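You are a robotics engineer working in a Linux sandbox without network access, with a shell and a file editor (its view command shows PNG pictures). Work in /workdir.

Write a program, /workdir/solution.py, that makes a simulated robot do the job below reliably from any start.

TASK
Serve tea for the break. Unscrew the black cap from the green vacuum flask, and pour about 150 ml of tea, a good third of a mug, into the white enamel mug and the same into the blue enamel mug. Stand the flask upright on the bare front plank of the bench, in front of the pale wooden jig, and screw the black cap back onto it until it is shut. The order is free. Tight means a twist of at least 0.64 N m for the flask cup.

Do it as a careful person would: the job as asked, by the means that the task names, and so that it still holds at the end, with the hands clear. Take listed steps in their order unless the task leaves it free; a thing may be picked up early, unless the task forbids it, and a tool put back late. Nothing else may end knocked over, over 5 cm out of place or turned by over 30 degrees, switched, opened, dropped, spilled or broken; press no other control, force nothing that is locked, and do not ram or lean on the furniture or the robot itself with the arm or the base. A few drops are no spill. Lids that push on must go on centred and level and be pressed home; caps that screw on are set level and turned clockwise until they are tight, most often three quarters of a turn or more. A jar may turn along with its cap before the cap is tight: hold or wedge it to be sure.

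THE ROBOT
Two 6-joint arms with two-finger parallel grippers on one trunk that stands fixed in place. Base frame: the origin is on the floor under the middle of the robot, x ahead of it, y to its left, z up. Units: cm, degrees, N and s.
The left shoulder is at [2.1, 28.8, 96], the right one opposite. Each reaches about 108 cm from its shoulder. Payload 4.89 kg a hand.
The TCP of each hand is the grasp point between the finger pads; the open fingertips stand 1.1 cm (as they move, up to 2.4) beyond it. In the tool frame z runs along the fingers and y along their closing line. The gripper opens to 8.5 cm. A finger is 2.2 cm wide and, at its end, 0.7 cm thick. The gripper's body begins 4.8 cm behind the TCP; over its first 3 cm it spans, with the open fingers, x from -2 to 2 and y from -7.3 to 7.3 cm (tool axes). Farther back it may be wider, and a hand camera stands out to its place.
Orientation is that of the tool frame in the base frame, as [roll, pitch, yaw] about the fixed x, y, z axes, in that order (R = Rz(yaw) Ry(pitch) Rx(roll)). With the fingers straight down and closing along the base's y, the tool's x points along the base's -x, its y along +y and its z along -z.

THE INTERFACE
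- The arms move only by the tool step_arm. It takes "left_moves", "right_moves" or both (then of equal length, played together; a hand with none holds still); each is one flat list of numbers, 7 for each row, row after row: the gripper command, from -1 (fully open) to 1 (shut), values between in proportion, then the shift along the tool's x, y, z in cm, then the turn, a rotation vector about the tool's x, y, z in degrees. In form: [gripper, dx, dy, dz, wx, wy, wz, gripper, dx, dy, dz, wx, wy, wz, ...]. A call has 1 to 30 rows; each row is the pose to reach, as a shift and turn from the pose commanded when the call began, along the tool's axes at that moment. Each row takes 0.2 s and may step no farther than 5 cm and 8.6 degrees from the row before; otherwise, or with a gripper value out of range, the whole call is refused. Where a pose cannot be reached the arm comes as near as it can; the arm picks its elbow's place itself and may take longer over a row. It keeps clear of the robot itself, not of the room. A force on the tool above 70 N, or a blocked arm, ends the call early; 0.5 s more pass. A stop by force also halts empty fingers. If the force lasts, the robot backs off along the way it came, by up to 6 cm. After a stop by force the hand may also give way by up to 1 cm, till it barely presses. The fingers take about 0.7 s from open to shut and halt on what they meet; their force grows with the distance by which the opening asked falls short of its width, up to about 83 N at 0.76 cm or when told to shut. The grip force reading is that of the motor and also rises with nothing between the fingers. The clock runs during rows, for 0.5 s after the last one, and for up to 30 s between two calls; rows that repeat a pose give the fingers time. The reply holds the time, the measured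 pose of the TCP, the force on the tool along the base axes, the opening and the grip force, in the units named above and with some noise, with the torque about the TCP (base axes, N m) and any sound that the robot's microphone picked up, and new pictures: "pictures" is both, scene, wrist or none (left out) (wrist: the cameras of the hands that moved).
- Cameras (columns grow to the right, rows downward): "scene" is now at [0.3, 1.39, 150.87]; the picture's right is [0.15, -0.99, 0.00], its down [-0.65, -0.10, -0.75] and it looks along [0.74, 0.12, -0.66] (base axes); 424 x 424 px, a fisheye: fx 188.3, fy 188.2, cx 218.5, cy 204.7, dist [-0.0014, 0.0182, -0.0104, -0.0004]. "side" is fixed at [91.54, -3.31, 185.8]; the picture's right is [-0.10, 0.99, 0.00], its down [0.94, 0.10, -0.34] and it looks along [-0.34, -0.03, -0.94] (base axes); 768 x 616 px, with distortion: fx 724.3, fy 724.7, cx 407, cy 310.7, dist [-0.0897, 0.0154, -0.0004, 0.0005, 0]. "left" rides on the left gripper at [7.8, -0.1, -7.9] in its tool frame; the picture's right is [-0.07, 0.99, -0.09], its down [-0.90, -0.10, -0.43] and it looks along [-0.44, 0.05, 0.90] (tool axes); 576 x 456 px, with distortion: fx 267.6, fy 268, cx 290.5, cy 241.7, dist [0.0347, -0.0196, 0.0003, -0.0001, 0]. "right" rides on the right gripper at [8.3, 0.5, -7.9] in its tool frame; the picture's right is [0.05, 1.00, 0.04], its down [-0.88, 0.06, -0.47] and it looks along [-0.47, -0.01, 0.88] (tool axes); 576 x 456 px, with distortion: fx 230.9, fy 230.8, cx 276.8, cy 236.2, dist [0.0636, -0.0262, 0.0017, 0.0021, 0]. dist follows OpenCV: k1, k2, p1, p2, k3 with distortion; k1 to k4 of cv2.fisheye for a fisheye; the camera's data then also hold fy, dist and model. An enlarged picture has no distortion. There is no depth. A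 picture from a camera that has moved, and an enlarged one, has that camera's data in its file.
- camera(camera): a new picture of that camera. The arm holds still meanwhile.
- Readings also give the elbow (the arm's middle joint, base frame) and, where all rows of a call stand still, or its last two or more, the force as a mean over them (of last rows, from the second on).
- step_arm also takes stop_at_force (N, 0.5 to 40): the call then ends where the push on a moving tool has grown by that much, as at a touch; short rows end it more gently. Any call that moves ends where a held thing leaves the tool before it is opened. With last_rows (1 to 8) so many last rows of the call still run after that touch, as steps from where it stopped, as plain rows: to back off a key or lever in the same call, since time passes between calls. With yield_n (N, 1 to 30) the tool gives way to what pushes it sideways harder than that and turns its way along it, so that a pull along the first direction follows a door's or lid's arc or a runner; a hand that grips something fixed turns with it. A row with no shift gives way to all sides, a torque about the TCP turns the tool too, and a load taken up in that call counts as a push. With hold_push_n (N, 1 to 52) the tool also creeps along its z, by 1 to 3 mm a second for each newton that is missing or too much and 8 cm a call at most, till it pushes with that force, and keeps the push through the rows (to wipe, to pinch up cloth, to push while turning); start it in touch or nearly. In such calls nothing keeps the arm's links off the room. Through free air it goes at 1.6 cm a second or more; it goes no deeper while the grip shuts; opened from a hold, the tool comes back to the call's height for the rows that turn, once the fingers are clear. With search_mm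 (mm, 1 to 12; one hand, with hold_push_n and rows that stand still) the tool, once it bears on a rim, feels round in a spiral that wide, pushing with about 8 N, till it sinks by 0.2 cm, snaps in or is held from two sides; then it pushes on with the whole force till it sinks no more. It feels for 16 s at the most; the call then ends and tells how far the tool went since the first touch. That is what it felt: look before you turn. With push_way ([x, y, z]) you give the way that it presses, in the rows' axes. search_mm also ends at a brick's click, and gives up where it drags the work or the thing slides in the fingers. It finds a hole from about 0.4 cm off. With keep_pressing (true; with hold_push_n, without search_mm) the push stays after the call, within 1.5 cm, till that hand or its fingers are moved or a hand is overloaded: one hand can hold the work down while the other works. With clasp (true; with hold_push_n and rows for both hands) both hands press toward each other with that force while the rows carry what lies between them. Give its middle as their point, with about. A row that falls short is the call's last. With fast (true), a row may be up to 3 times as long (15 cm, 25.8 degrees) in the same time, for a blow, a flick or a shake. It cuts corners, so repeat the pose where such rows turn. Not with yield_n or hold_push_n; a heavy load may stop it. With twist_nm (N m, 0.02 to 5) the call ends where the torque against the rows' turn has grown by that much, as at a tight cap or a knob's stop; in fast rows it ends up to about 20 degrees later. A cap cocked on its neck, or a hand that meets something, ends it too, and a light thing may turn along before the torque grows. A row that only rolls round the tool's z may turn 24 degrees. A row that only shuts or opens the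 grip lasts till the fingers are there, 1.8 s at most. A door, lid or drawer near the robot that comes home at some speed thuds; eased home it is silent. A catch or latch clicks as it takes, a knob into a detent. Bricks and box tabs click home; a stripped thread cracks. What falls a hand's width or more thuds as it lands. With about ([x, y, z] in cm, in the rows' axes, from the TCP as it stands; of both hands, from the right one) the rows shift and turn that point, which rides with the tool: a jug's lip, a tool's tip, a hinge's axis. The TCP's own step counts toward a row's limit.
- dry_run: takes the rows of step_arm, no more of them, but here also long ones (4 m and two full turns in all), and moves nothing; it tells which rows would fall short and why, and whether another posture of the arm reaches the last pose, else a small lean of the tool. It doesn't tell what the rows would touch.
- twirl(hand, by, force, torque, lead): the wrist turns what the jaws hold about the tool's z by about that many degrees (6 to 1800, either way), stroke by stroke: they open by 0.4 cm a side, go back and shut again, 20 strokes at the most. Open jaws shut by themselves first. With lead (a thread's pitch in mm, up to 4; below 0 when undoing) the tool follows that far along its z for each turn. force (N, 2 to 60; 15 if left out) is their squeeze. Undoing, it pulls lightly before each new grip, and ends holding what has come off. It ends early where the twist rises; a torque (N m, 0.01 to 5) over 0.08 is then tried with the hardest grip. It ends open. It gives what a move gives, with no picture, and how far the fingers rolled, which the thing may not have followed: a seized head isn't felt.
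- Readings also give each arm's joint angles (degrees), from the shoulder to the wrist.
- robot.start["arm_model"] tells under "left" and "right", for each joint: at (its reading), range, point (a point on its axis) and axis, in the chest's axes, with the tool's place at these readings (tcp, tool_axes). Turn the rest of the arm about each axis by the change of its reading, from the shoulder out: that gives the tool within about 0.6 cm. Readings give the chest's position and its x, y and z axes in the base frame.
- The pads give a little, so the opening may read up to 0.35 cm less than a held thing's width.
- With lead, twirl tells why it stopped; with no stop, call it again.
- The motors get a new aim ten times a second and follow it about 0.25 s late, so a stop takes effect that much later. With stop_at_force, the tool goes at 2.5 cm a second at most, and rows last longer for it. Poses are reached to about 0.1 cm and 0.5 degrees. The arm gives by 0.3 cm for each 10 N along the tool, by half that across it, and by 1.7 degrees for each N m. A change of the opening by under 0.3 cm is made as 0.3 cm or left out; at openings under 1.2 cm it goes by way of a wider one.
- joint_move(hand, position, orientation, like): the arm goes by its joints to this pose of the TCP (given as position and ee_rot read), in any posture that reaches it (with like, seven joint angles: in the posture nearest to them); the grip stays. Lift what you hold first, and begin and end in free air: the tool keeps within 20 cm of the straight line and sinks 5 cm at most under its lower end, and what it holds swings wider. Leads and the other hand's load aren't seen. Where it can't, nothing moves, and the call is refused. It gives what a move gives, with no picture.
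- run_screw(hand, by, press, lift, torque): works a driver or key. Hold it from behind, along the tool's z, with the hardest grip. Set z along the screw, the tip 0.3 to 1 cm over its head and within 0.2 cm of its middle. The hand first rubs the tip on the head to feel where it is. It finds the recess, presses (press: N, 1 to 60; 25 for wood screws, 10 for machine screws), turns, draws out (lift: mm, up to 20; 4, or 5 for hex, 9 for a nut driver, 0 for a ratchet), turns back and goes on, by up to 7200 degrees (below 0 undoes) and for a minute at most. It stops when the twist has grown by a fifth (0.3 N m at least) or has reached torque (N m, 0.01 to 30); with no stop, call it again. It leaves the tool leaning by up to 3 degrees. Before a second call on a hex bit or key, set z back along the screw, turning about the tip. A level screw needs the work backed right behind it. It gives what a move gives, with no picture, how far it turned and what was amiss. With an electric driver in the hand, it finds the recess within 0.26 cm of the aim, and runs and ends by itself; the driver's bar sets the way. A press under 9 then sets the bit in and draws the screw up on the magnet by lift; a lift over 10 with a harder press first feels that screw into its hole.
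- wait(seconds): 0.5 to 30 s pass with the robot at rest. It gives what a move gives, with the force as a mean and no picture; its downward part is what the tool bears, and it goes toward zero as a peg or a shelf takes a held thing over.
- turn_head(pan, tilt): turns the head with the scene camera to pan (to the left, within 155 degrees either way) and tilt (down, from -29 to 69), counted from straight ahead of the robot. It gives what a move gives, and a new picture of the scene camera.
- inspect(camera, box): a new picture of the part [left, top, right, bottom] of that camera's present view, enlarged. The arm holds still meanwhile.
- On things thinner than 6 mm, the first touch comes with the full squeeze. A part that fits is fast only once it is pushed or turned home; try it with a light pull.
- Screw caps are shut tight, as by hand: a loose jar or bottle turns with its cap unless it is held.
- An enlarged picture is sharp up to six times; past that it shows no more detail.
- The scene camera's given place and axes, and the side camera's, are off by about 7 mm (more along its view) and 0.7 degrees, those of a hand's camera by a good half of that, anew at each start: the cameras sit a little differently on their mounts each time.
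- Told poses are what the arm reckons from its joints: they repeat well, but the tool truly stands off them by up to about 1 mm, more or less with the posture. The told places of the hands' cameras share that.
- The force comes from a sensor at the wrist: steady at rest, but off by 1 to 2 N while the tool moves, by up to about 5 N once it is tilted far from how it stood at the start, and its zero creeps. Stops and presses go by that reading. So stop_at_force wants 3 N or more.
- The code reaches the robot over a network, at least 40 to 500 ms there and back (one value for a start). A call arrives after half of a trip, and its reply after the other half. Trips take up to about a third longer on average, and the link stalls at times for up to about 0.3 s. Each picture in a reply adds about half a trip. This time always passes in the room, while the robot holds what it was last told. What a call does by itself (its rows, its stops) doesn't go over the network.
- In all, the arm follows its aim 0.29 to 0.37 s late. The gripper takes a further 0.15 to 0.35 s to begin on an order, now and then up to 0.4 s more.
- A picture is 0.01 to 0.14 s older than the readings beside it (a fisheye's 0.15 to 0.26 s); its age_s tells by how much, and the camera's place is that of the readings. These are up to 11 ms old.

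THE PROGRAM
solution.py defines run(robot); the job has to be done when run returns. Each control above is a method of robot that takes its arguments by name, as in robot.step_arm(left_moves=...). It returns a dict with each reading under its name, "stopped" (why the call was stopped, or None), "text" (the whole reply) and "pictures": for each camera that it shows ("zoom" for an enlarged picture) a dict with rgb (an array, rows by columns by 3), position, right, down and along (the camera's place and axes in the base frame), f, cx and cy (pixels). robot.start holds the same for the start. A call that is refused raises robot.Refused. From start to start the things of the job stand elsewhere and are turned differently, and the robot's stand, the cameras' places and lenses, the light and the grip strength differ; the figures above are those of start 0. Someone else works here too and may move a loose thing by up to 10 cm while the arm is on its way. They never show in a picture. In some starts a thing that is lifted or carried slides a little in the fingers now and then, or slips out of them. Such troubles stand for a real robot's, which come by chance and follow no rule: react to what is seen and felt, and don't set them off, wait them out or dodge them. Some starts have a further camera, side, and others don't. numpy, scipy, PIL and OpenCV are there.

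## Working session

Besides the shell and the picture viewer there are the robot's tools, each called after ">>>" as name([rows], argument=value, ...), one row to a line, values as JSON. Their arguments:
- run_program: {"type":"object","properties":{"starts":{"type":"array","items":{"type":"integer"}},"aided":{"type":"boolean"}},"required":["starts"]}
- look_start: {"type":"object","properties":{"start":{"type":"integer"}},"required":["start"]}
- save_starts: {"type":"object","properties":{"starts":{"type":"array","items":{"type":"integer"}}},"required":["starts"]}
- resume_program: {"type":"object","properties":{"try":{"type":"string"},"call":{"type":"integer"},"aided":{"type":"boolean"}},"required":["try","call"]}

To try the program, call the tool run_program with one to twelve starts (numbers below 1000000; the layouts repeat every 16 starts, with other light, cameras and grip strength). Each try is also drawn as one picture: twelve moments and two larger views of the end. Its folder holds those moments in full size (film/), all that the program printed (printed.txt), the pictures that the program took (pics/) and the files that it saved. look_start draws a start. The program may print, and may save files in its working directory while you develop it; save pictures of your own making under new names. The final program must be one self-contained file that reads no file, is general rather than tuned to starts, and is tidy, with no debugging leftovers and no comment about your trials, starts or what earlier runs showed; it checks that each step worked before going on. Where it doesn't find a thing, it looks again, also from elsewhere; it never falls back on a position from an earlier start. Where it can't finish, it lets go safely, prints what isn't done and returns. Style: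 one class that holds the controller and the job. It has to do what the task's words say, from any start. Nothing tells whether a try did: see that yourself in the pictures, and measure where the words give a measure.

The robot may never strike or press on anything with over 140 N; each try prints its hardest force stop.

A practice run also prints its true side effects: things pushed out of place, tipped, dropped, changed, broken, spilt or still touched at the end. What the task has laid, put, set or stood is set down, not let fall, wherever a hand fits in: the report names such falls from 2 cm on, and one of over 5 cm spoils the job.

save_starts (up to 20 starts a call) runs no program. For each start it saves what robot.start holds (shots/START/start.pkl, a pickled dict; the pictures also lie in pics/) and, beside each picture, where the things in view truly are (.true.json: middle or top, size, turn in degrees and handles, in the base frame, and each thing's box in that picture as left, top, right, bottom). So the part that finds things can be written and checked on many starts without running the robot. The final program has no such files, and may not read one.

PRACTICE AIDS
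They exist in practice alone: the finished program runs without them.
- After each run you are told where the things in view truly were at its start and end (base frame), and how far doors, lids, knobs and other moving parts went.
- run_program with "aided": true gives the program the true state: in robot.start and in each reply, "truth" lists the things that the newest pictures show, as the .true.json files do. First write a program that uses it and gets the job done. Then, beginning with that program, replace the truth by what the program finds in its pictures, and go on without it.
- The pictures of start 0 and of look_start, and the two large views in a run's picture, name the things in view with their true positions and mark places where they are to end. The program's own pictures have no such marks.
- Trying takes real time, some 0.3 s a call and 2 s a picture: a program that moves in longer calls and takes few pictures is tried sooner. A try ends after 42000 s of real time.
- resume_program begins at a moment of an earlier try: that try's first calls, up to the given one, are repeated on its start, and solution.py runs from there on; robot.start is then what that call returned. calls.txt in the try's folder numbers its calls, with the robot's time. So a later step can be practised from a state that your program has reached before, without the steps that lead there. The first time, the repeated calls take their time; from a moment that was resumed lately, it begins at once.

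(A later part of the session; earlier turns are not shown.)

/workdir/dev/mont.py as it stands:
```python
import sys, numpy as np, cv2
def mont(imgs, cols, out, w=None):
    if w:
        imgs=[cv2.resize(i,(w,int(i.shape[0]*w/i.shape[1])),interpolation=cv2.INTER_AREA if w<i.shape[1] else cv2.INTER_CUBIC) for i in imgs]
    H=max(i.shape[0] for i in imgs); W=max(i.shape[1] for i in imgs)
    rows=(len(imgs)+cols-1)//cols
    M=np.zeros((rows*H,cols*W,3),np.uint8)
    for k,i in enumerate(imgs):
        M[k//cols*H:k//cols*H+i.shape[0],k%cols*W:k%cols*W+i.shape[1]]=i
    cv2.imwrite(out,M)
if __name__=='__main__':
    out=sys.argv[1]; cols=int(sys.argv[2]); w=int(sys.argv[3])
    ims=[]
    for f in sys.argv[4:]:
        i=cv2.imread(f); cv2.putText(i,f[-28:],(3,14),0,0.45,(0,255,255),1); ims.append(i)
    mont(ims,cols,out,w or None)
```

View /workdir/dev/m1.png

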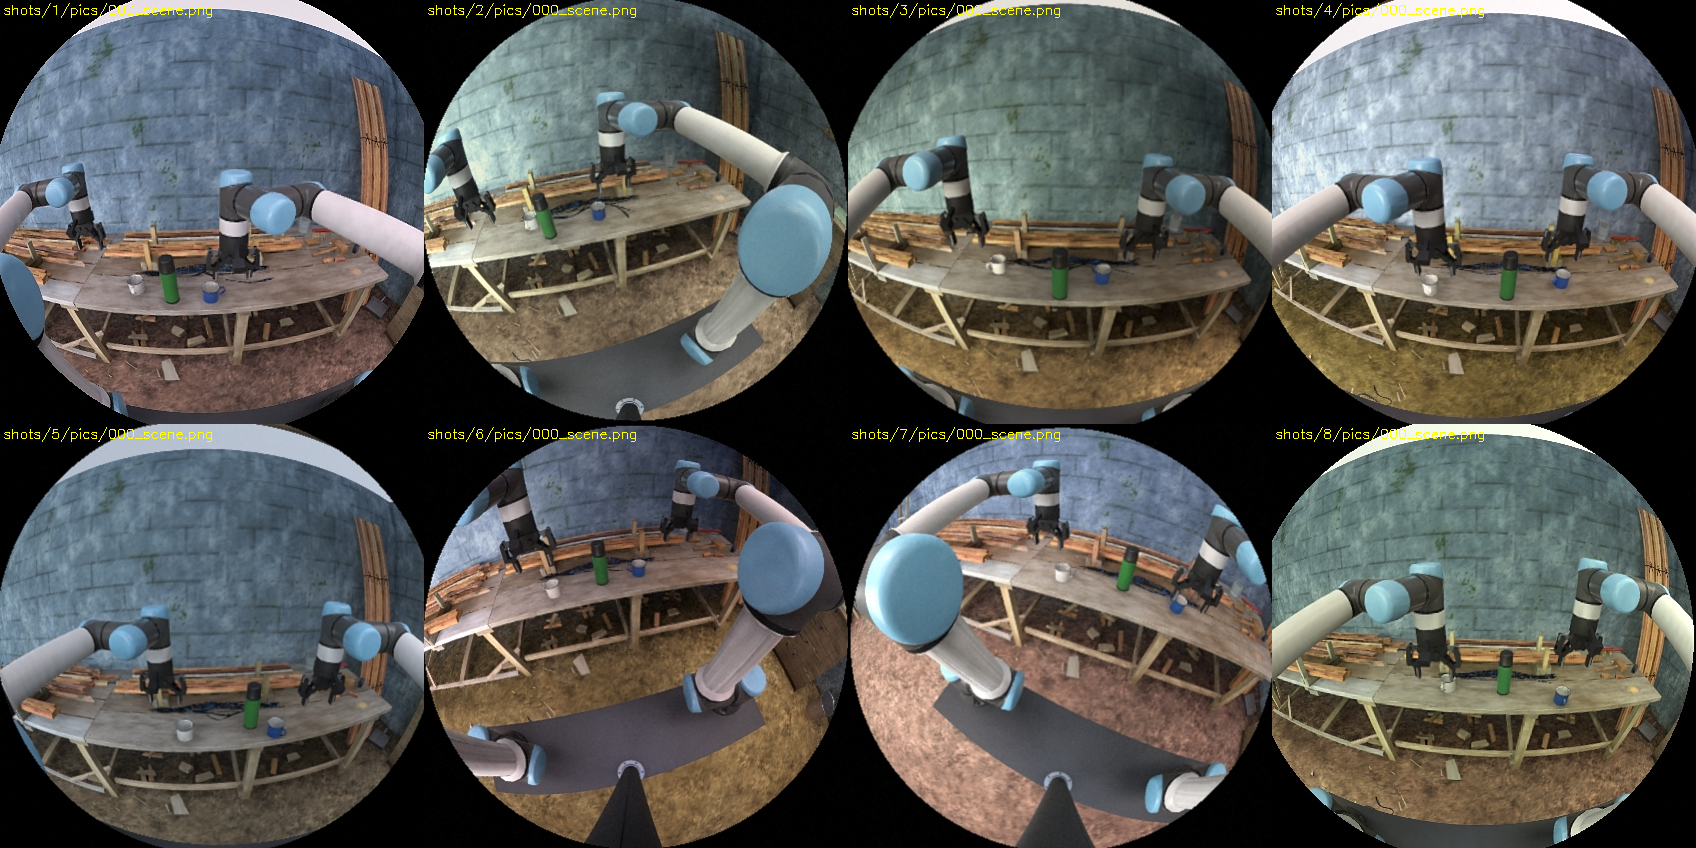

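View /workdir/dev/m2.png

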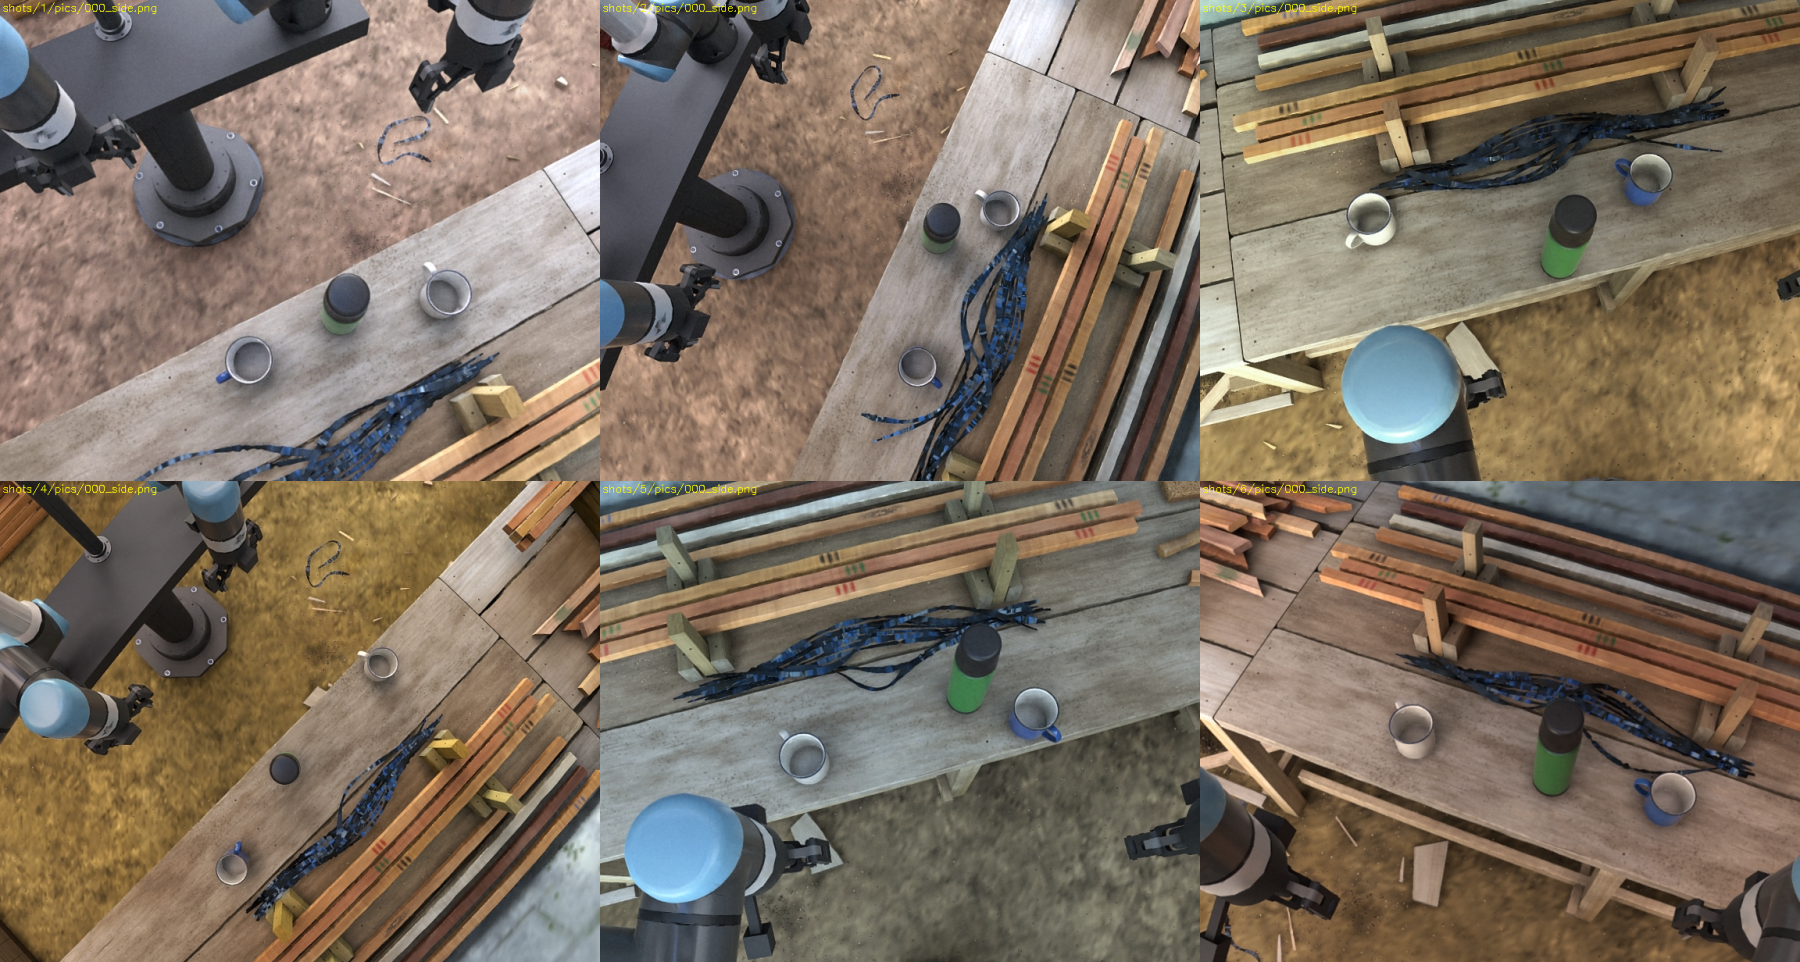

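```bash
cd /workdir; cat > dev/base.py <<'E'
import math, pickle
import numpy as np, cv2
from scipy.spatial.transform import Rotation as Rot

def unit(v):
    v=np.asarray(v,float); return v/np.linalg.norm(v)
def turn(axis,deg):
    return cv2.Rodrigues(np.asarray(axis,float)*math.radians(deg))[0]
def rotvec(R):
    return np.degrees(Rot.from_matrix(R).as_rotvec())
UP=np.array([0,0,1.])
def heading(deg):
    return np.array([math.cos(math.radians(deg)),math.sin(math.radians(deg)),0])
def level_tool(yaw,pitch=0):
    """fingers along heading yaw, pitched down, camera on top"""
    z=heading(yaw); x=UP; y=np.cross(z,x)
    R=np.column_stack([x,y,z])
    return R@turn([0,1,0],-pitch)
class Arm:
    def __init__(s,model,chest,axes):
        A=np.array(axes,float).T; c=np.array(chest,float)
        s.idx=[i for i,a in enumerate(model['axis']) if np.linalg.norm(a)>0.5]
        s.at=np.array(model['at'])[s.idx]; s.range=np.array(model['range'])[s.idx]
        s.point=np.array(model['point'])[s.idx]@A.T+c
        s.axis=np.array([unit(A@model['axis'][i]) for i in s.idx])
        s.tcp=A@model['tcp']+c; s.R=A@np.array(model['tool_axes']).T
    def fk(s,q):
        R=np.eye(3); t=np.zeros(3); P=[];Ax=[]
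        for p,a,d in zip(s.point,s.axis,np.asarray(q)-s.at):
            P.append(R@p+t);Ax.append(R@a)
            Q=turn(a,d); t=t+R@(p-Q@p); R=R@Q
        return R@s.tcp+t,R@s.R,np.array(P),np.array(Ax)
    def ik(s,p,R,q):
        q=np.array(q,float)
        for _ in range(60):
            pp,RR,P,Ax=s.fk(q)
            e=np.r_[p-pp,20*Rot.from_matrix(R@RR.T).as_rotvec()]
            if np.linalg.norm(e)<0.02: return q
            J=np.vstack([np.cross(Ax,pp-P).T,20*Ax.T])
            dq=np.linalg.solve(J.T@J+0.5*np.eye(6),J.T@e)
            q+=np.degrees(dq*min(1,0.4/np.abs(dq).max()))
        return None
E
python3 -c "
import sys; sys.path.insert(0,'dev')
from base import *
np.set_printoptions(precision=1,suppress=True)
d=pickle.load(open('shots/0/start.pkl','rb'))
for h,sg in (('left',1),('right',-1)):
    a=Arm(d['arm_model'][h],d['chest position'],d['chest axes'])
    for q in ([0,48,85,43,-90,0],[0,48,85,223,90,0],[20,20,70,90,90,0],[20,48,85,43,-70,30]):
        p,R,P,Ax=a.fk(q); print(h,q,p,'x',R[:,0],'z',R[:,2],P[3],P[4])
print(level_tool(0,30))
"
```

```text
left [0, 48, 85, 43, -90, 0] [90.4 28.5 87.7] x [ 0. -0.  1.] z [ 1. -0. -0.] [66.2 41.3 97.7] [66.2 28.6 97.7]
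left [0, 48, 85, 223, 90, 0] [ 90.4  28.5 107.7] x [-0.  0. -1.] z [ 1. -0. -0.] [66.2 41.3 97.7] [66.2 28.6 97.7]
left [20, 20, 70, 90, 90, 0] [ 61.3   7.6 111.7] x [-0.9  0.3  0. ] z [-0.  0. -1.] [ 56.2  22.9 135.9] [ 51.9  11.  135.9]
left [20, 48, 85, 43, -70, 30] [76.5 -6.8 87.7] x [0.3 0.4 0.9] z [ 0.8 -0.6 -0. ] [62.4 20.7 97.7] [58.   8.8 97.7]
right [0, 48, 85, 43, -90, 0] [ 90.4 -28.7  87.7] x [-0. -0.  1.] z [ 1. -0.  0.] [ 66.2 -41.4  97.7] [ 66.2 -28.7  97.7]
right [0, 48, 85, 223, 90, 0] [ 90.4 -28.7 107.7] x [ 0.  0. -1.] z [ 1. -0.  0.] [ 66.2 -41.4  97.7] [ 66.2 -28.7  97.7]
right [20, 20, 70, 90, 90, 0] [ 61.3  -7.7 111.7] x [-0.9 -0.3 -0. ] z [ 0. -0. -1.] [ 56.2 -23.  135.9] [ 51.9 -11.1 135.9]
right [20, 48, 85, 43, -70, 30] [76.6  6.7 87.7] x [ 0.3 -0.4  0.9] z [0.8 0.6 0. ] [ 62.4 -20.8  97.7] [58.  -8.8 97.7]
[[ 0.5  0.   0.9]
 [ 0.  -1.   0. ]
 [ 0.9  0.  -0.5]]
```

```bash
cd /workdir; cat > dev/lab.py <<'E'
class Lab:
    def __init__(s,robot):
        s.r=robot; s.last=robot.start; s.log=[]; s.n=0
        s.grip={'left':-1,'right':-1}; s.cmd={h:s.pose(h) for h in s.grip}
        s.pics=[]
    def pose(s,h):
        return np.array(s.last[h+'_position'],float),Rot.from_euler('xyz',s.last[h+'_ee_rot'],degrees=True).as_matrix()
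    def call(s,name,show=False,tag='',**kw):
        s.n+=1
        r=getattr(s.r,name)(**kw)
        if 'left_position' in r: s.last=r
        s.log.append((s.n,name,tag,kw,r))
        if show: print('---',s.n,name,tag,'\n',r['text'])
        return r
    def save(s): pickle.dump(s.log,open('log.pkl','wb'))
    def brief(s,h,tag=''):
        r=s.last
        print(s.n,tag,r['clock'],h,r[h+'_position'],r[h+'_ee_rot'],'F',r[h+'_force'],'T',r[h+'_ft_torque'],'op',r[h+'_opening'],r[h+'_finger_force'],r['stopped'])
    def path(s,h,poses,grip=None,show=False,tag='',**kw):
        if grip is not None: s.grip[h]=grip
        for i in range(0,len(poses),30):
            p0,R0=s.cmd[h]; rows=[]
            for p,R in poses[i:i+30]:
                rows+=[s.grip[h],*(R0.T@(p-p0)),*rotvec(R0.T@R)]
            r=s.call('step_arm',show,tag,**{h+'_moves':[float(x) for x in rows]},**kw)
            s.cmd[h]=(p,R)
            if r['stopped'] or 'hold_push_n' in kw or 'yield_n' in kw:
                s.cmd[h]=s.pose(h)
            if r['stopped']: break
        s.brief(h,tag)
        return r
    def move(s,h,p=None,R=None,v=3,w=6,**kw):
        p0,R0=s.cmd[h]
        p=p0 if p is None else np.array(p,float); R=R0 if R is None else R
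        rv=rotvec(R0.T@R)
        n=max(1,int(math.ceil(max(np.linalg.norm(p-p0)/v,np.linalg.norm(rv)/w))))
        return s.path(h,[(p0+(p-p0)*k/n,R0@turn(rv,k/n)) for k in range(1,n+1)],**kw)
    def jm(s,h,p,R,like=None,show=False):
        kw={} if like is None else {'like':like}
        r=s.call('joint_move',show,hand=h,position=[float(x) for x in p],orientation=[float(x) for x in Rot.from_matrix(R).as_euler('xyz',degrees=True)],**kw)
        s.cmd[h]=(np.array(p,float),R); s.brief(h,'jm'); print(r[h+'_joint angles'])
def down_tool(yaw):
    return level_tool(yaw,90)
E
cat > dev/e1.py <<'E'
def run(robot):
    L=Lab(robot)
    try:
        print(robot.start.get('truth'))
        F=np.array([73.4,1.6,77.1])
        L.call('turn_head',True,pan=0,tilt=40)
        r=L.call('inspect',True,camera='scene',box=[120,150,300,280])
        print({k:(v if k!='rgb' else v.shape) for k,v in r['pictures']['zoom'].items()})
        r=L.call('inspect',True,camera='scene',box=[180,170,250,240])
        print({k:(v if k!='rgb' else v.shape) for k,v in r['pictures']['zoom'].items()})
        H,C='left','right'
        yaw=-25
        R=level_tool(yaw,5)
        L.jm(H,F-heading(yaw)*18+UP*22,R,like=[10,20,0,110,40,-80,0],show=True)
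        L.call('camera',camera=H)
        L.move(H,F-heading(yaw)*9+UP*12.5,pictures='both',show=True)
        L.move(H,F+heading(yaw)*0.2+UP*12.5,v=1.5,pictures='wrist')
        L.call('wait',True,seconds=1)
        L.move(H,grip=1,show=True,pictures='wrist')
        L.call('wait',True,seconds=1)
        Rc=down_tool(180)
        L.move(C,F+UP*36,Rc,pictures='wrist')
        L.move(C,F+UP*29,Rc,pictures='wrist')
        L.move(C,F+UP*23.5,Rc,v=1.5,pictures='wrist',stop_at_force=8,show=True)
        L.move(C,grip=1,show=True)
        r=L.call('twirl',True,hand=C,by=-720,force=60,torque=3,lead=-3)
        print(r.get('truth'))
        L.call('camera',camera='scene')
        L.call('camera',camera=H)
    finally:
        L.save()
E
cat dev/base.py dev/lab.py dev/e1.py > solution.py
```

```text
(no output)
```

>>> run_program(starts=[3], aided=true)

```text
start 3: the program ran to its end; ended at 56 s after 17 calls; force stops 0; side effects: flask is still touched; flask/cap is still touched; picture: runs/002_start3/film.png
truly, at the start (base frame, cm): vacuum flask middle [73.4, 1.6, 89.7], turned 79.0 degrees; enamel mug middle [89.1, 37.2, 81.1], turned 129.0 degrees; enamel mug middle [85.5, -19.1, 81.1], turned 46.0 degrees; bare bench front top [82.4, -1.0, 77.1], turned -90.0 degrees; flask cup middle [73.4, 1.6, 100.3], turned 125.0 degrees
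truly, at the end (base frame, cm): vacuum flask middle [73.4, 1.6, 89.8], turned 78.0 degrees; enamel mug middle [89.1, 37.2, 81.1], turned 129.0 degrees; enamel mug middle [85.5, -19.1, 81.1], turned 46.0 degrees; bare bench front top [82.4, -1.0, 77.1], turned -90.0 degrees; flask cup middle [73.4, 1.6, 101.2], turned 114.0 degrees; raffia tie middle [95.4, -4.6, 77.3]; raffia tie middle [96.6, -8.2, 77.7]; raffia tie middle [96.8, -7.8, 77.5]; raffia tie middle [98.5, -8.4, 77.3]; raffia tie middle [99.4, -6.1, 77.3]; raffia tie middle [100.2, -2.2, 77.3]; raffia tie middle [99.0, -7.9, 77.7]; raffia tie middle [101.1, -4.3, 77.3]; raffia tie middle [100.5, -10.4, 77.6]; raffia tie middle [102.0, -8.0, 77.3]; red-marked batten middle [109.4, -6.0, 84.2], turned -90.0 degrees
, 1.6, 89.8], 'size': [7.6, 7.6, 25.3], 'yaw': 78.0, 'tilt': 0, 'foot_top_z': [77.1, 102.4]}, {'name': 'enamel mug', 'centre': [89.1, 37.2, 81.1], 'size': [11.8, 8.6, 8.0], 'yaw': 129.0, 'tilt': 0, 'foot_top_z': [77.1, 85.1], 'handles': [[85.4, 41.6, 82.2]]}, {'name': 'enamel mug', 'centre': [85.5, -19.1, 81.1], 'size': [11.8, 8.6, 8.0], 'yaw': 46.0, 'tilt': 0, 'foot_top_z': [77.1, 85.1], 'handles': [[89.4, -15.1, 82.2]]}, {'name': 'flask cup', 'centre': [73.4, 1.6, 101.2], 'size': [7.4, 7.2, 6.6], 'yaw': 114.0, 'tilt': 0, 'foot_top_z': [97.9, 104.5]}, {'name': 'raffia tie', 'centre': [95.4, -4.6, 77.3], 'corners': [[97.8, 32.4, 77.3], [97.8, 32.4, 77.3], [88.4, -40.7, 77.3], [88.4, -40.7, 77.3]], 'top_z': 77.3}, {'name': 'raffia tie', 'centre': [96.6, -8.2, 77.7], 'corners': [[98.0, -45.8, 77.7], [100.4, 27.9, 78.2], [100.4, 27.9, 78.2], [98.0, -45.8, 77.7]], 'top_z': 78.2}, {'name': 'raffia tie', 'centre': [96.8, -7.8, 77.5], 'corners': [[96.9, -44.8, 77.3], [97.0, 28.9, 77.3], [97.0, 28.9, 77.3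], [96.9, -44.8, 77.3]], 'top_z': 77.8}, {'name': 'raffia tie', 'centre': [98.5, -8.4, 77.3], 'corners': [[97.7, -46.5, 77.3], [97.9, 29.6, 77.3], [97.9, 29.6, 77.3], [97.7, -46.5, 77.3]], 'top_z': 77.3}, {'name': 'raffia tie', 'centre': [99.4, -6.1, 77.3], 'corners': [[98.2, -44.1, 77.3], [98.3, 31.9, 77.3], [98.3, 31.9, 77.3], [98.2, -44.1, 77.3]], 'top_z': 77.3}, {'name': 'raffia tie', 'centre': [100.2, -2.2, 77.3], 'corners': [[98.6, -40.1, 77.3], [98.6, 35.9, 77.3], [98.6, 35.9, 77.3], [98.6, -40.1, 77.3]], 'top_z': 77.3}, {'name': 'raffia tie', 'centre': [99.0, -7.9, 77.7], 'corners': [[97.3, -45.9, 77.6], [98.7, 30.2, 77.7], [98.7, 30.2, 77.7], [97.3, -45.9, 77.6]], 'top_z': 77.8}, {'name': 'raffia tie', 'centre': [101.1, -4.3, 77.3], 'corners': [[99.3, -42.3, 77.3], [99.3, 33.8, 77.3], [99.3, 33.8, 77.3], [99.3, -42.3, 77.3]], 'top_z': 77.3}, {'name': 'raffia tie', 'centre': [100.5, -10.4, 77.6], 'corners': [[103.9, -48.2, 77.3], [101.7, 27.8, 77.3], [101.7, 27.8, 77.3], [103.9, -48.2, 77.3]], 'top_z': 78.0}, {'name': 'raffia tie', 'centre': [102.0, -8.0, 77.3], 'corners': [[100.0, -46.0, 77.3], [100.0, 30.0, 77.3], [100.0, 30.0, 77.3], [100.0, -46.0, 77.3]], 'top_z': 77.3}, {'name': 'red-marked batten', 'centre': [109.4, -6.0, 84.2], 'size': [130.0, 3.2, 2.2], 'yaw': -90.0, 'tilt': 0, 'foot_top_z': [83.1, 85.3]}, {'name': 'green-marked batten', 'centre': [113.4, -9.0, 84.2], 'size': [130.0, 3.2, 2.2], 'yaw': -90.0, 'tilt': 0, 'foot_top_z': [83.1, 85.3]}]
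```

```bash
cd /workdir; ls runs/002_start3 runs/002_start3/pics; grep -v "^\[{'name" runs/002_start3/printed.txt | grep -v "chest\|elbow\|head pan" | cut -c1-400; cat runs/002_start3/calls.txt | cut -c1-150
```

```text
runs/002_start3:
calls.txt
film
film.png
log.pkl
pics
printed.txt
solution.py

runs/002_start3/pics:
000_left.json
000_left.png
000_right.json
000_right.png
000_scene.json
000_scene.png
000_side.json
000_side.png
001_scene.json
001_scene.png
002_zoom.json
002_zoom.png
003_zoom.json
003_zoom.png
006_left.json
006_left.png
007_left.json
007_left.png
007_scene.json
007_scene.png
008_left.json
008_left.png
010_left.json
010_left.png
013_right.json
013_right.png
015_right.json
015_right.png
016_right.json
016_right.png
021_scene.json
021_scene.png
022_left.json
022_left.png
--- 1 turn_head  
 clock: 1.4
left_position: [48.74, 27.71, 122.1]
left_ee_rot: [180.0, 0.0, 180.0]
left_force: [-0.2, -0.2, -0.1]
left_ft_torque: [0.04, -0.02, 0.0]
left_opening: 8.51
left_finger_force: 0.0
left_joint angles: [1.2, -7.2, 0.0, 85.2, 78.0, 90.0, 1.2]
right_position: [51.02, -23.21, 117.29]
right_ee_rot: [180.0, 0.0, 180.0]
right_force: [-0.1, -0.1, -0.1]
right_ft_torque: [0.01, -0.02, -0.01]
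right_opening: 8.51
right_finger_force: 0.0
right_joint angles: [6.7, -2.9, 0.0, 88.5, 85.6, 90.0, 6.7]
--- 2 inspect  
 2.12 times; it has an f, cx and cy of its own
{'position': array([  0.53,  -0.  , 151.12]), 'right': array([-5.e-04, -1.e+00,  0.e+00]), 'down': array([-6.419e-01,  3.000e-04, -7.668e-01]), 'along': array([ 7.668e-01, -4.000e-04, -6.419e-01]), 'f': 445.7, 'cx': 216.9, 'cy': 207.0, 'age_s': 0.212, 'rgb': (424, 424, 3)}
--- 3 inspect  
 5.91 times; it has an f, cx and cy of its own
{'position': array([  0.53,  -0.  , 151.12]), 'right': array([-5.e-04, -1.e+00,  0.e+00]), 'down': array([-6.419e-01,  3.000e-04, -7.668e-01]), 'along': array([ 7.668e-01, -4.000e-04, -6.419e-01]), 'f': 1242.3, 'cx': 192.3, 'cy': 261.8, 'age_s': 0.185, 'rgb': (424, 424, 3)}
--- 4 joint_move  
 clock: 7.2
left_position: [57.06, 9.21, 99.09]
left_ee_rot: [177.9, -85.2, -23.1]
left_force: [2.4, 1.1, -0.5]
left_ft_torque: [-0.07, -0.03, -0.36]
left_opening: 8.51
left_finger_force: 0.2
left_joint angles: [16.3, 9.1, 0.0, 124.2, 38.5, -81.1, -0.6]
right_position: [51.02, -23.2, 117.29]
right_ee_rot: [180.0, 0.0, 180.0]
right_force: [-0.1, 0.0, -0.1]
right_ft_torque: [0.0, -0.02, 0.0]
right_opening: 8.51
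right_finger_force: 0.0
right_joint angles: [6.7, -2.9, 0.0, 88.5, 85.6, 90.0, 6.7]
4 jm 7.2 left [57.06, 9.21, 99.09] [177.9, -85.2, -23.1] F [2.4, 1.1, -0.5] T [-0.07, -0.03, -0.36] op 8.51 0.2 None
[16.3, 9.1, 0.0, 124.2, 38.5, -81.1, -0.6]
--- 6 step_arm  
 clock: 9.7
left_position: [65.25, 5.41, 89.61]
left_ee_rot: [177.9, -85.3, -23.1]
left_force: [2.0, 1.5, -0.8]
left_ft_torque: [-0.09, -0.06, -0.38]
left_opening: 8.51
left_finger_force: 0.1
left_joint angles: [18.1, 29.7, 0.0, 113.4, 48.4, -82.9, -0.4]
right_position: [51.01, -23.21, 117.3]
right_ee_rot: [180.0, 0.1, 180.0]
right_force: [-0.1, -0.2, 0.2]
right_ft_torque: [0.01, -0.02, 0.01]
right_opening: 8.51
right_finger_force: 0.2
right_joint angles: [6.7, -2.9, 0.0, 88.5, 85.6, 90.0, 6.7]
left joints allow a turn about the tool's z of: [170.0, -170.0]
6  9.7 left [65.25, 5.41, 89.61] [177.9, -85.3, -23.1] F [2.0, 1.5, -0.8] T [-0.09, -0.06, -0.38] op 8.51 0.1 None
7  12.5 left [73.57, 1.51, 89.54] [177.9, -85.2, -23.1] F [2.2, 1.4, -0.4] T [-0.07, -0.02, -0.38] op 8.51 0.0 None
--- 8 wait  
 clock: 14.5
left_position: [73.57, 1.51, 89.55]
left_ee_rot: [177.9, -85.2, -23.1]
left_force: [2.2, 1.4, -0.5]
left_mean force: [2.08, 1.37, -0.52]
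left_ft_torque: [-0.07, -0.03, -0.38]
left_opening: 8.51
left_finger_force: 0.0
left_joint angles: [19.3, 38.3, 0.0, 96.8, 40.4, -84.1, -0.3]
right_position: [51.02, -23.21, 117.29]
right_ee_rot: [180.0, 0.0, 180.0]
right_force: [0.0, 0.3, 0.1]
right_mean force: [0.02, 0.02, 0.18]
right_ft_torque: [-0.04, -0.01, 0.0]
right_opening: 8.51
right_finger_force: 0.0
right_joint angles: [6.7, -2.9, 0.0, 88.5, 85.6, 90.0, 6.7]
--- 9 step_arm  
 clock: 16.9
left_position: [73.56, 1.52, 89.62]
left_ee_rot: [179.3, -85.1, -24.5]
left_force: [0.4, 1.6, -0.6]
left_mean force: [1.86, 1.39, -0.56]
left_ft_torque: [-0.16, 0.0, -0.36]
left_opening: 7.2
left_finger_force: 61.0
left_joint angles: [19.3, 38.2, 0.0, 96.8, 40.2, -84.1, -0.4]
right_position: [51.02, -23.21, 117.29]
right_ee_rot: [180.0, 0.0, 180.0]
right_force: [-0.1, 0.0, 0.1]
right_mean force: [0.0, 0.05, 0.17]
right_ft_torque: [-0.01, -0.02, 0.0]
right_opening: 8.51
right_finger_force: 0.1
right_joint angles: [6.7, -2.9, 0.0, 88.5, 85.6, 90.0, 6.7]
left joints allow a turn about the tool's z of: [170.0, -170.0]
9  16.9 left [73.56, 1.52, 89.62] [179.3, -85.1, -24.5] F [0.4, 1.6, -0.6] T [-0.16, 0.0, -0.36] op 7.2 61.0 None
--- 10 wait  
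 clock: 19.0
left_position: [73.56, 1.53, 89.62]
left_ee_rot: [179.3, -85.2, -24.5]
left_force: [2.3, 1.0, -1.2]
left_mean force: [1.5, 1.38, -0.67]
left_ft_torque: [-0.13, -0.23, -0.34]
left_opening: 7.2
left_finger_force: 60.3
left_joint angles: [19.3, 38.2, 0.0, 96.8, 40.2, -84.1, -0.4]
right_position: [51.02, -23.21, 117.29]
right_ee_rot: [180.0, 0.0, 180.0]
right_force: [0.1, 0.1, 0.2]
right_mean force: [0.0, 0.03, 0.16]
right_ft_torque: [-0.04, 0.0, -0.01]
right_opening: 8.51
right_finger_force: 0.1
right_joint angles: [6.7, -2.9, 0.0, 88.5, 85.6, 90.0, 6.7]
11  22.4 right [73.37, 1.68, 113.11] [180.0, 0.0, 180.0] F [0.1, -0.3, 0.0] T [0.03, 0.0, -0.01] op 8.51 0.1 None
12  24.2 right [73.4, 1.62, 106.13] [180.0, 0.0, 180.0] F [-0.1, 0.0, 0.5] T [0.01, -0.01, 0.03] op 8.51 0.0 None
--- 13 step_arm  
 clock: 27.5
left_position: [73.55, 1.53, 89.62]
left_ee_rot: [179.3, -85.1, -24.4]
left_force: [0.7, 1.8, -0.9]
left_ft_torque: [-0.11, -0.12, -0.4]
left_opening: 7.2
left_finger_force: 61.1
left_joint angles: [19.3, 38.2, 0.0, 96.8, 40.2, -84.1, -0.4]
right_position: [73.41, 1.65, 100.62]
right_ee_rot: [180.0, 0.0, 180.0]
right_force: [0.2, 0.0, 0.3]
right_ft_torque: [0.0, 0.05, 0.02]
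right_opening: 8.51
right_finger_force: 0.0
right_joint angles: [23.3, 44.9, 0.0, 47.0, 91.9, 90.0, 23.3]
right joints allow a turn about the tool's z of: [150.0, -190.0]
13  27.5 right [73.41, 1.65, 100.62] [180.0, 0.0, 180.0] F [0.2, 0.0, 0.3] T [0.0, 0.05, 0.02] op 8.51 0.0 None
--- 14 step_arm  
 clock: 30.1
left_position: [73.54, 1.53, 89.62]
left_ee_rot: [179.3, -85.2, -24.5]
left_force: [0.4, 1.2, -0.2]
left_mean force: [0.98, 1.54, -0.81]
left_ft_torque: [-0.16, -0.27, -0.33]
left_opening: 7.2
left_finger_force: 60.9
left_joint angles: [19.3, 38.2, 0.0, 96.9, 40.2, -84.1, -0.4]
right_position: [73.44, 1.59, 100.68]
right_ee_rot: [-179.9, 0.1, 180.0]
right_force: [1.2, -0.5, 0.2]
right_mean force: [0.16, -0.53, 0.57]
right_ft_torque: [-0.01, 0.04, 0.03]
right_opening: 7.29
right_finger_force: 61.6
right_joint angles: [23.3, 44.8, 0.0, 47.0, 91.9, 90.1, 23.3]
right joints allow a turn about the tool's z of: [150.0, -190.0]
14  30.1 right [73.44, 1.59, 100.68] [-179.9, 0.1, 180.0] F [1.2, -0.5, 0.2] T [-0.01, 0.04, 0.03] op 7.29 61.6 None
--- 15 twirl  
 clock: 54.9
left_position: [73.52, 1.55, 89.62]
left_ee_rot: [179.2, -85.2, -24.4]
left_force: [1.9, 1.3, -0.6]
left_ft_torque: [0.07, 0.02, -0.38]
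left_opening: 7.2
left_finger_force: 61.0
left_joint angles: [19.3, 38.2, 0.0, 96.9, 40.3, -84.1, -0.4]
right_position: [73.36, 1.63, 101.58]
right_ee_rot: [-179.9, -0.1, -10.1]
right_force: [0.1, -0.3, -0.2]
right_ft_torque: [0.04, 0.03, 0.01]
right_opening: 7.29
right_finger_force: 60.8
right_joint angles: [23.3, 44.7, 0.0, 45.9, 90.7, 90.0, -146.6]
fingers rolled: -350.0
strokes: 3
stopped: it has come off its thread and is still held
1 1.4 s turn_head
2 1.9 s inspect
3 2.5 s inspect
4 7.2 s joint_move
5 7.5 s camera
6 9.7 s step_arm
7 12.5 s step_arm
8 14.5 s wait
9 16.9 s step_arm
10 19.0 s wait
11 22.4 s step_arm
12 24.2 s step_arm
13 27.5 s step_arm
14 30.1 s step_arm
15 54.9 s twirl
16 55.3 s camera
17 55.8 s camera
```

View /workdir/runs/002_start3/film.png

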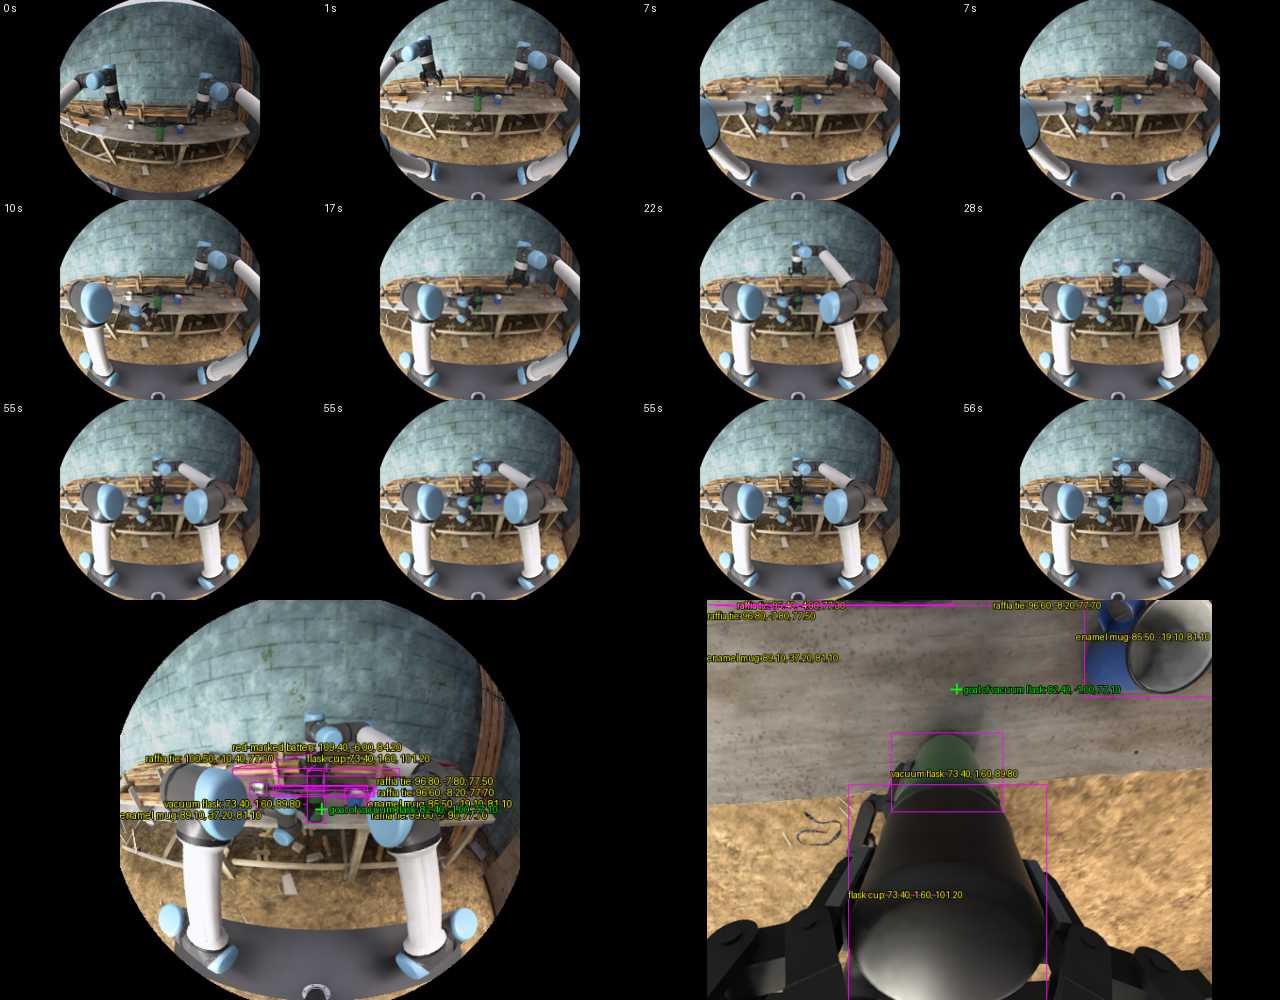

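```bash
cd /workdir; P=runs/002_start3/pics; python3 dev/mont.py dev/m1.png 3 0 $P/002_zoom.png $P/003_zoom.png $P/006_left.png $P/007_left.png $P/010_left.png $P/013_right.png $P/015_right.png $P/016_right.png $P/022_left.png
```

```text
(no output)
```

View /workdir/dev/m1.png

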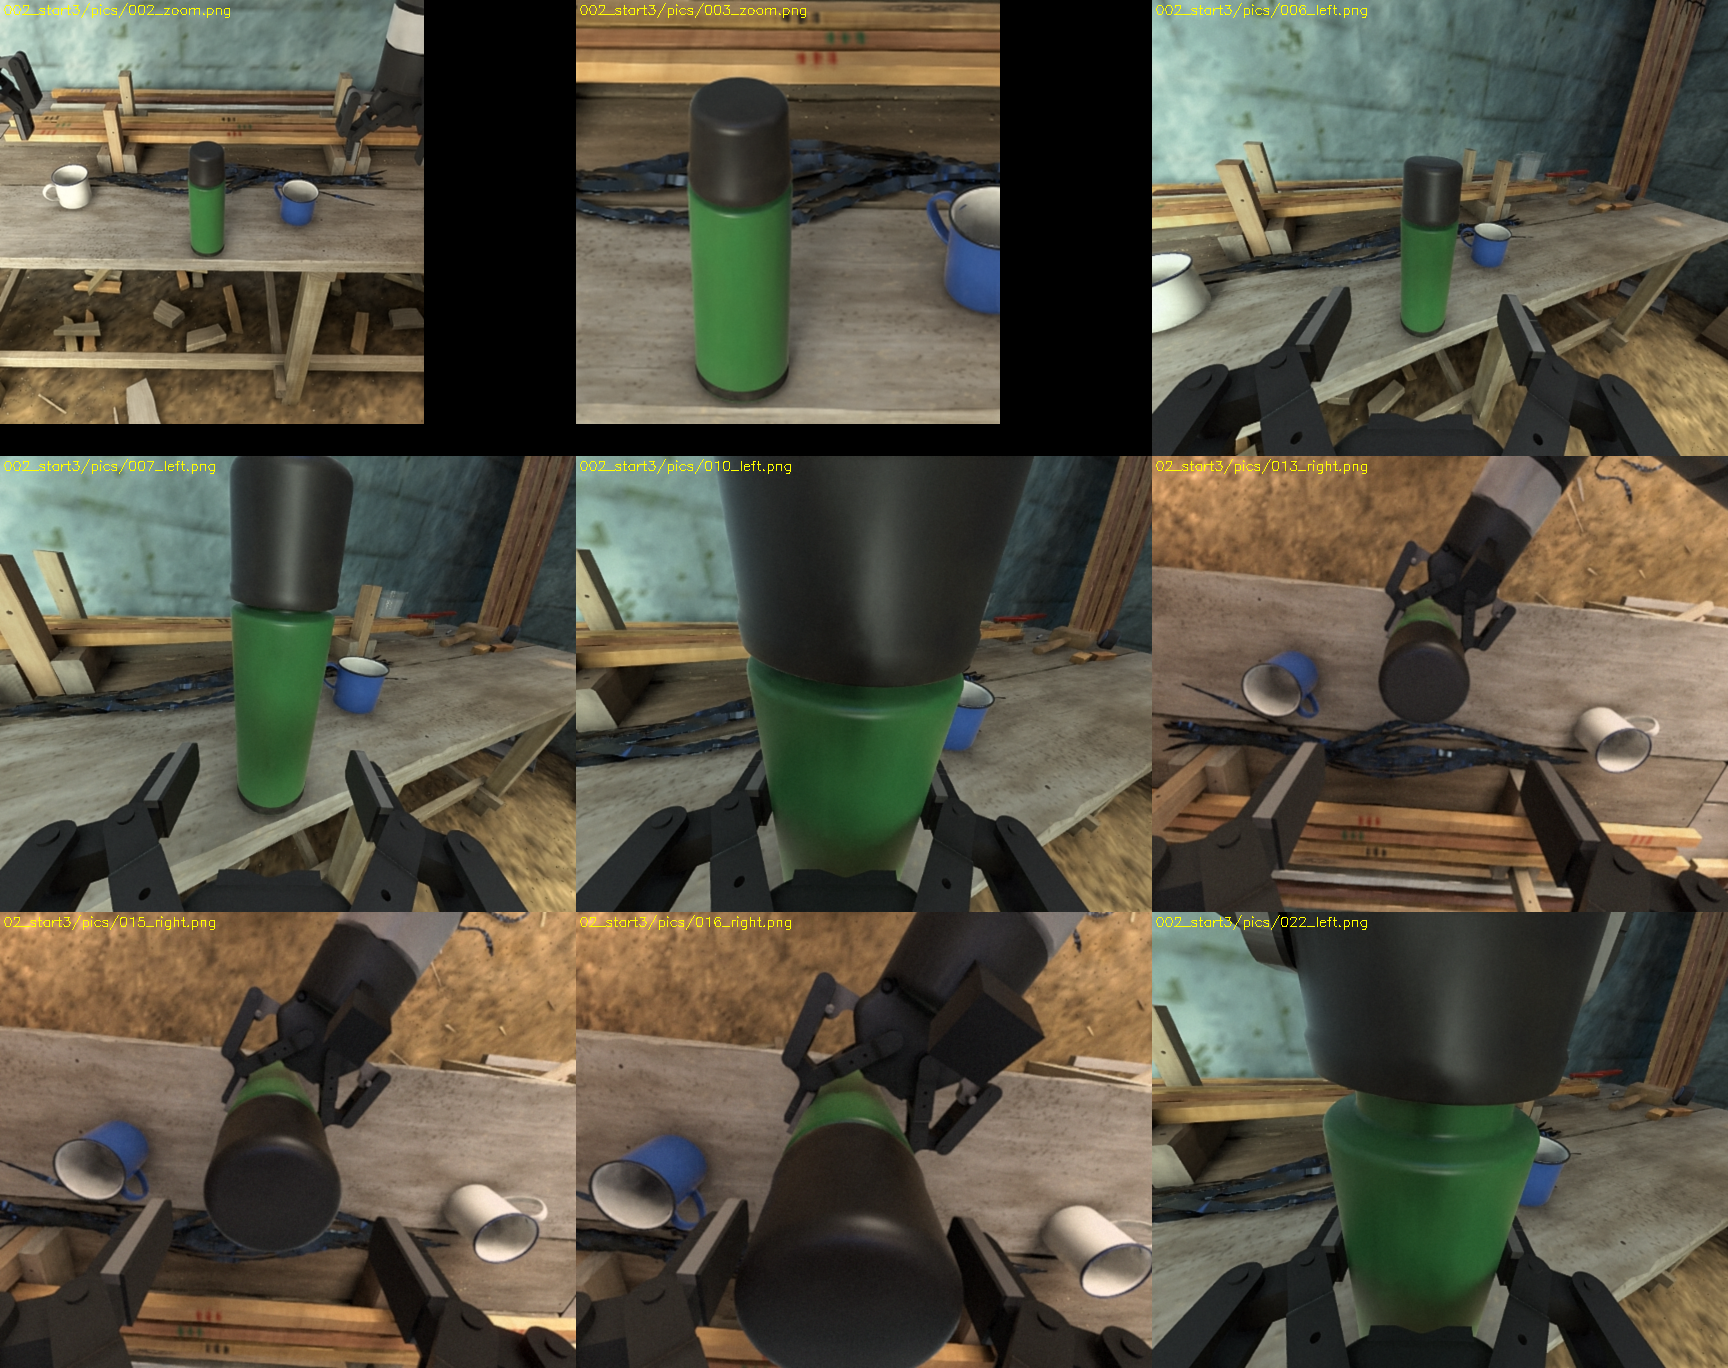

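```bash
cd /workdir; cat >> dev/base.py <<'E'
def project(pic,P):
    P=np.atleast_2d(P)-pic['position']
    X=np.stack([P@pic['right'],P@pic['down'],P@pic['along']],-1)
    x,y=X[:,0]/X[:,2],X[:,1]/X[:,2]
    k=pic.get('dist'); r2=x*x+y*y
    if pic.get('model')=='fisheye':
        r=np.sqrt(r2)+1e-12; t=np.arctan(r); s=t*(1+k[0]*t**2+k[1]*t**4+k[2]*t**6+k[3]*t**8)/r; x,y=x*s,y*s
    elif k is not None:
        s=1+k[0]*r2+k[1]*r2**2+k[4]*r2**3
        x,y=x*s+2*k[2]*x*y+k[3]*(r2+2*x*x),y*s+k[2]*(r2+2*y*y)+2*k[3]*x*y
    return np.stack([pic['f']*x+pic['cx'],pic.get('fy',pic['f'])*y+pic['cy']],-1)
def boxat(pic,P,half):
    u,v=project(pic,P)[0]; return [int(u-half),int(v-half),int(u+half),int(v+half)]
E
cat > dev/e2.py <<'E'
def run(robot):
    L=Lab(robot); L.grip={'left':1,'right':1}
    try:
        F=np.array([73.4,1.6,77.1]); H,C='left','right'
        L.move(C,L.cmd[C][0]+UP*7,v=1)
        sc=L.call('camera',camera='scene')['pictures']['scene']
        L.call('inspect',camera='scene',box=boxat(sc,F+UP*25,25))
        L.call('camera',camera=H)
        L.move(C,F+[8,0,34],down_tool(180),w=8,pictures='wrist')
        pic=L.last['pictures'][C]
        L.call('inspect',camera=C,box=boxat(pic,F+UP*25,70))
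        L.move(C,F+[-5,-35,36],down_tool(180),w=8)
        L.call('inspect',camera='scene',box=boxat(sc,F+UP*22,20))
        def w(t,tag):
            r=L.call('wait',seconds=t); print(tag,r['clock'],r[H+'_mean force'],r[C+'_mean force'],r[H+'_position'],r[H+'_ft_torque'])
        w(2,'stand')
        L.move(H,L.cmd[H][0]+UP*2,v=0.5)
        for i in range(12): w(1,'lift')
        for i in range(10): w(5,'lift5')
        for i in range(8): w(0.5,'lift.5')
    finally:
        L.save()
E
cat dev/base.py dev/lab.py dev/e2.py > solution.py
```

```text
(no output)
```

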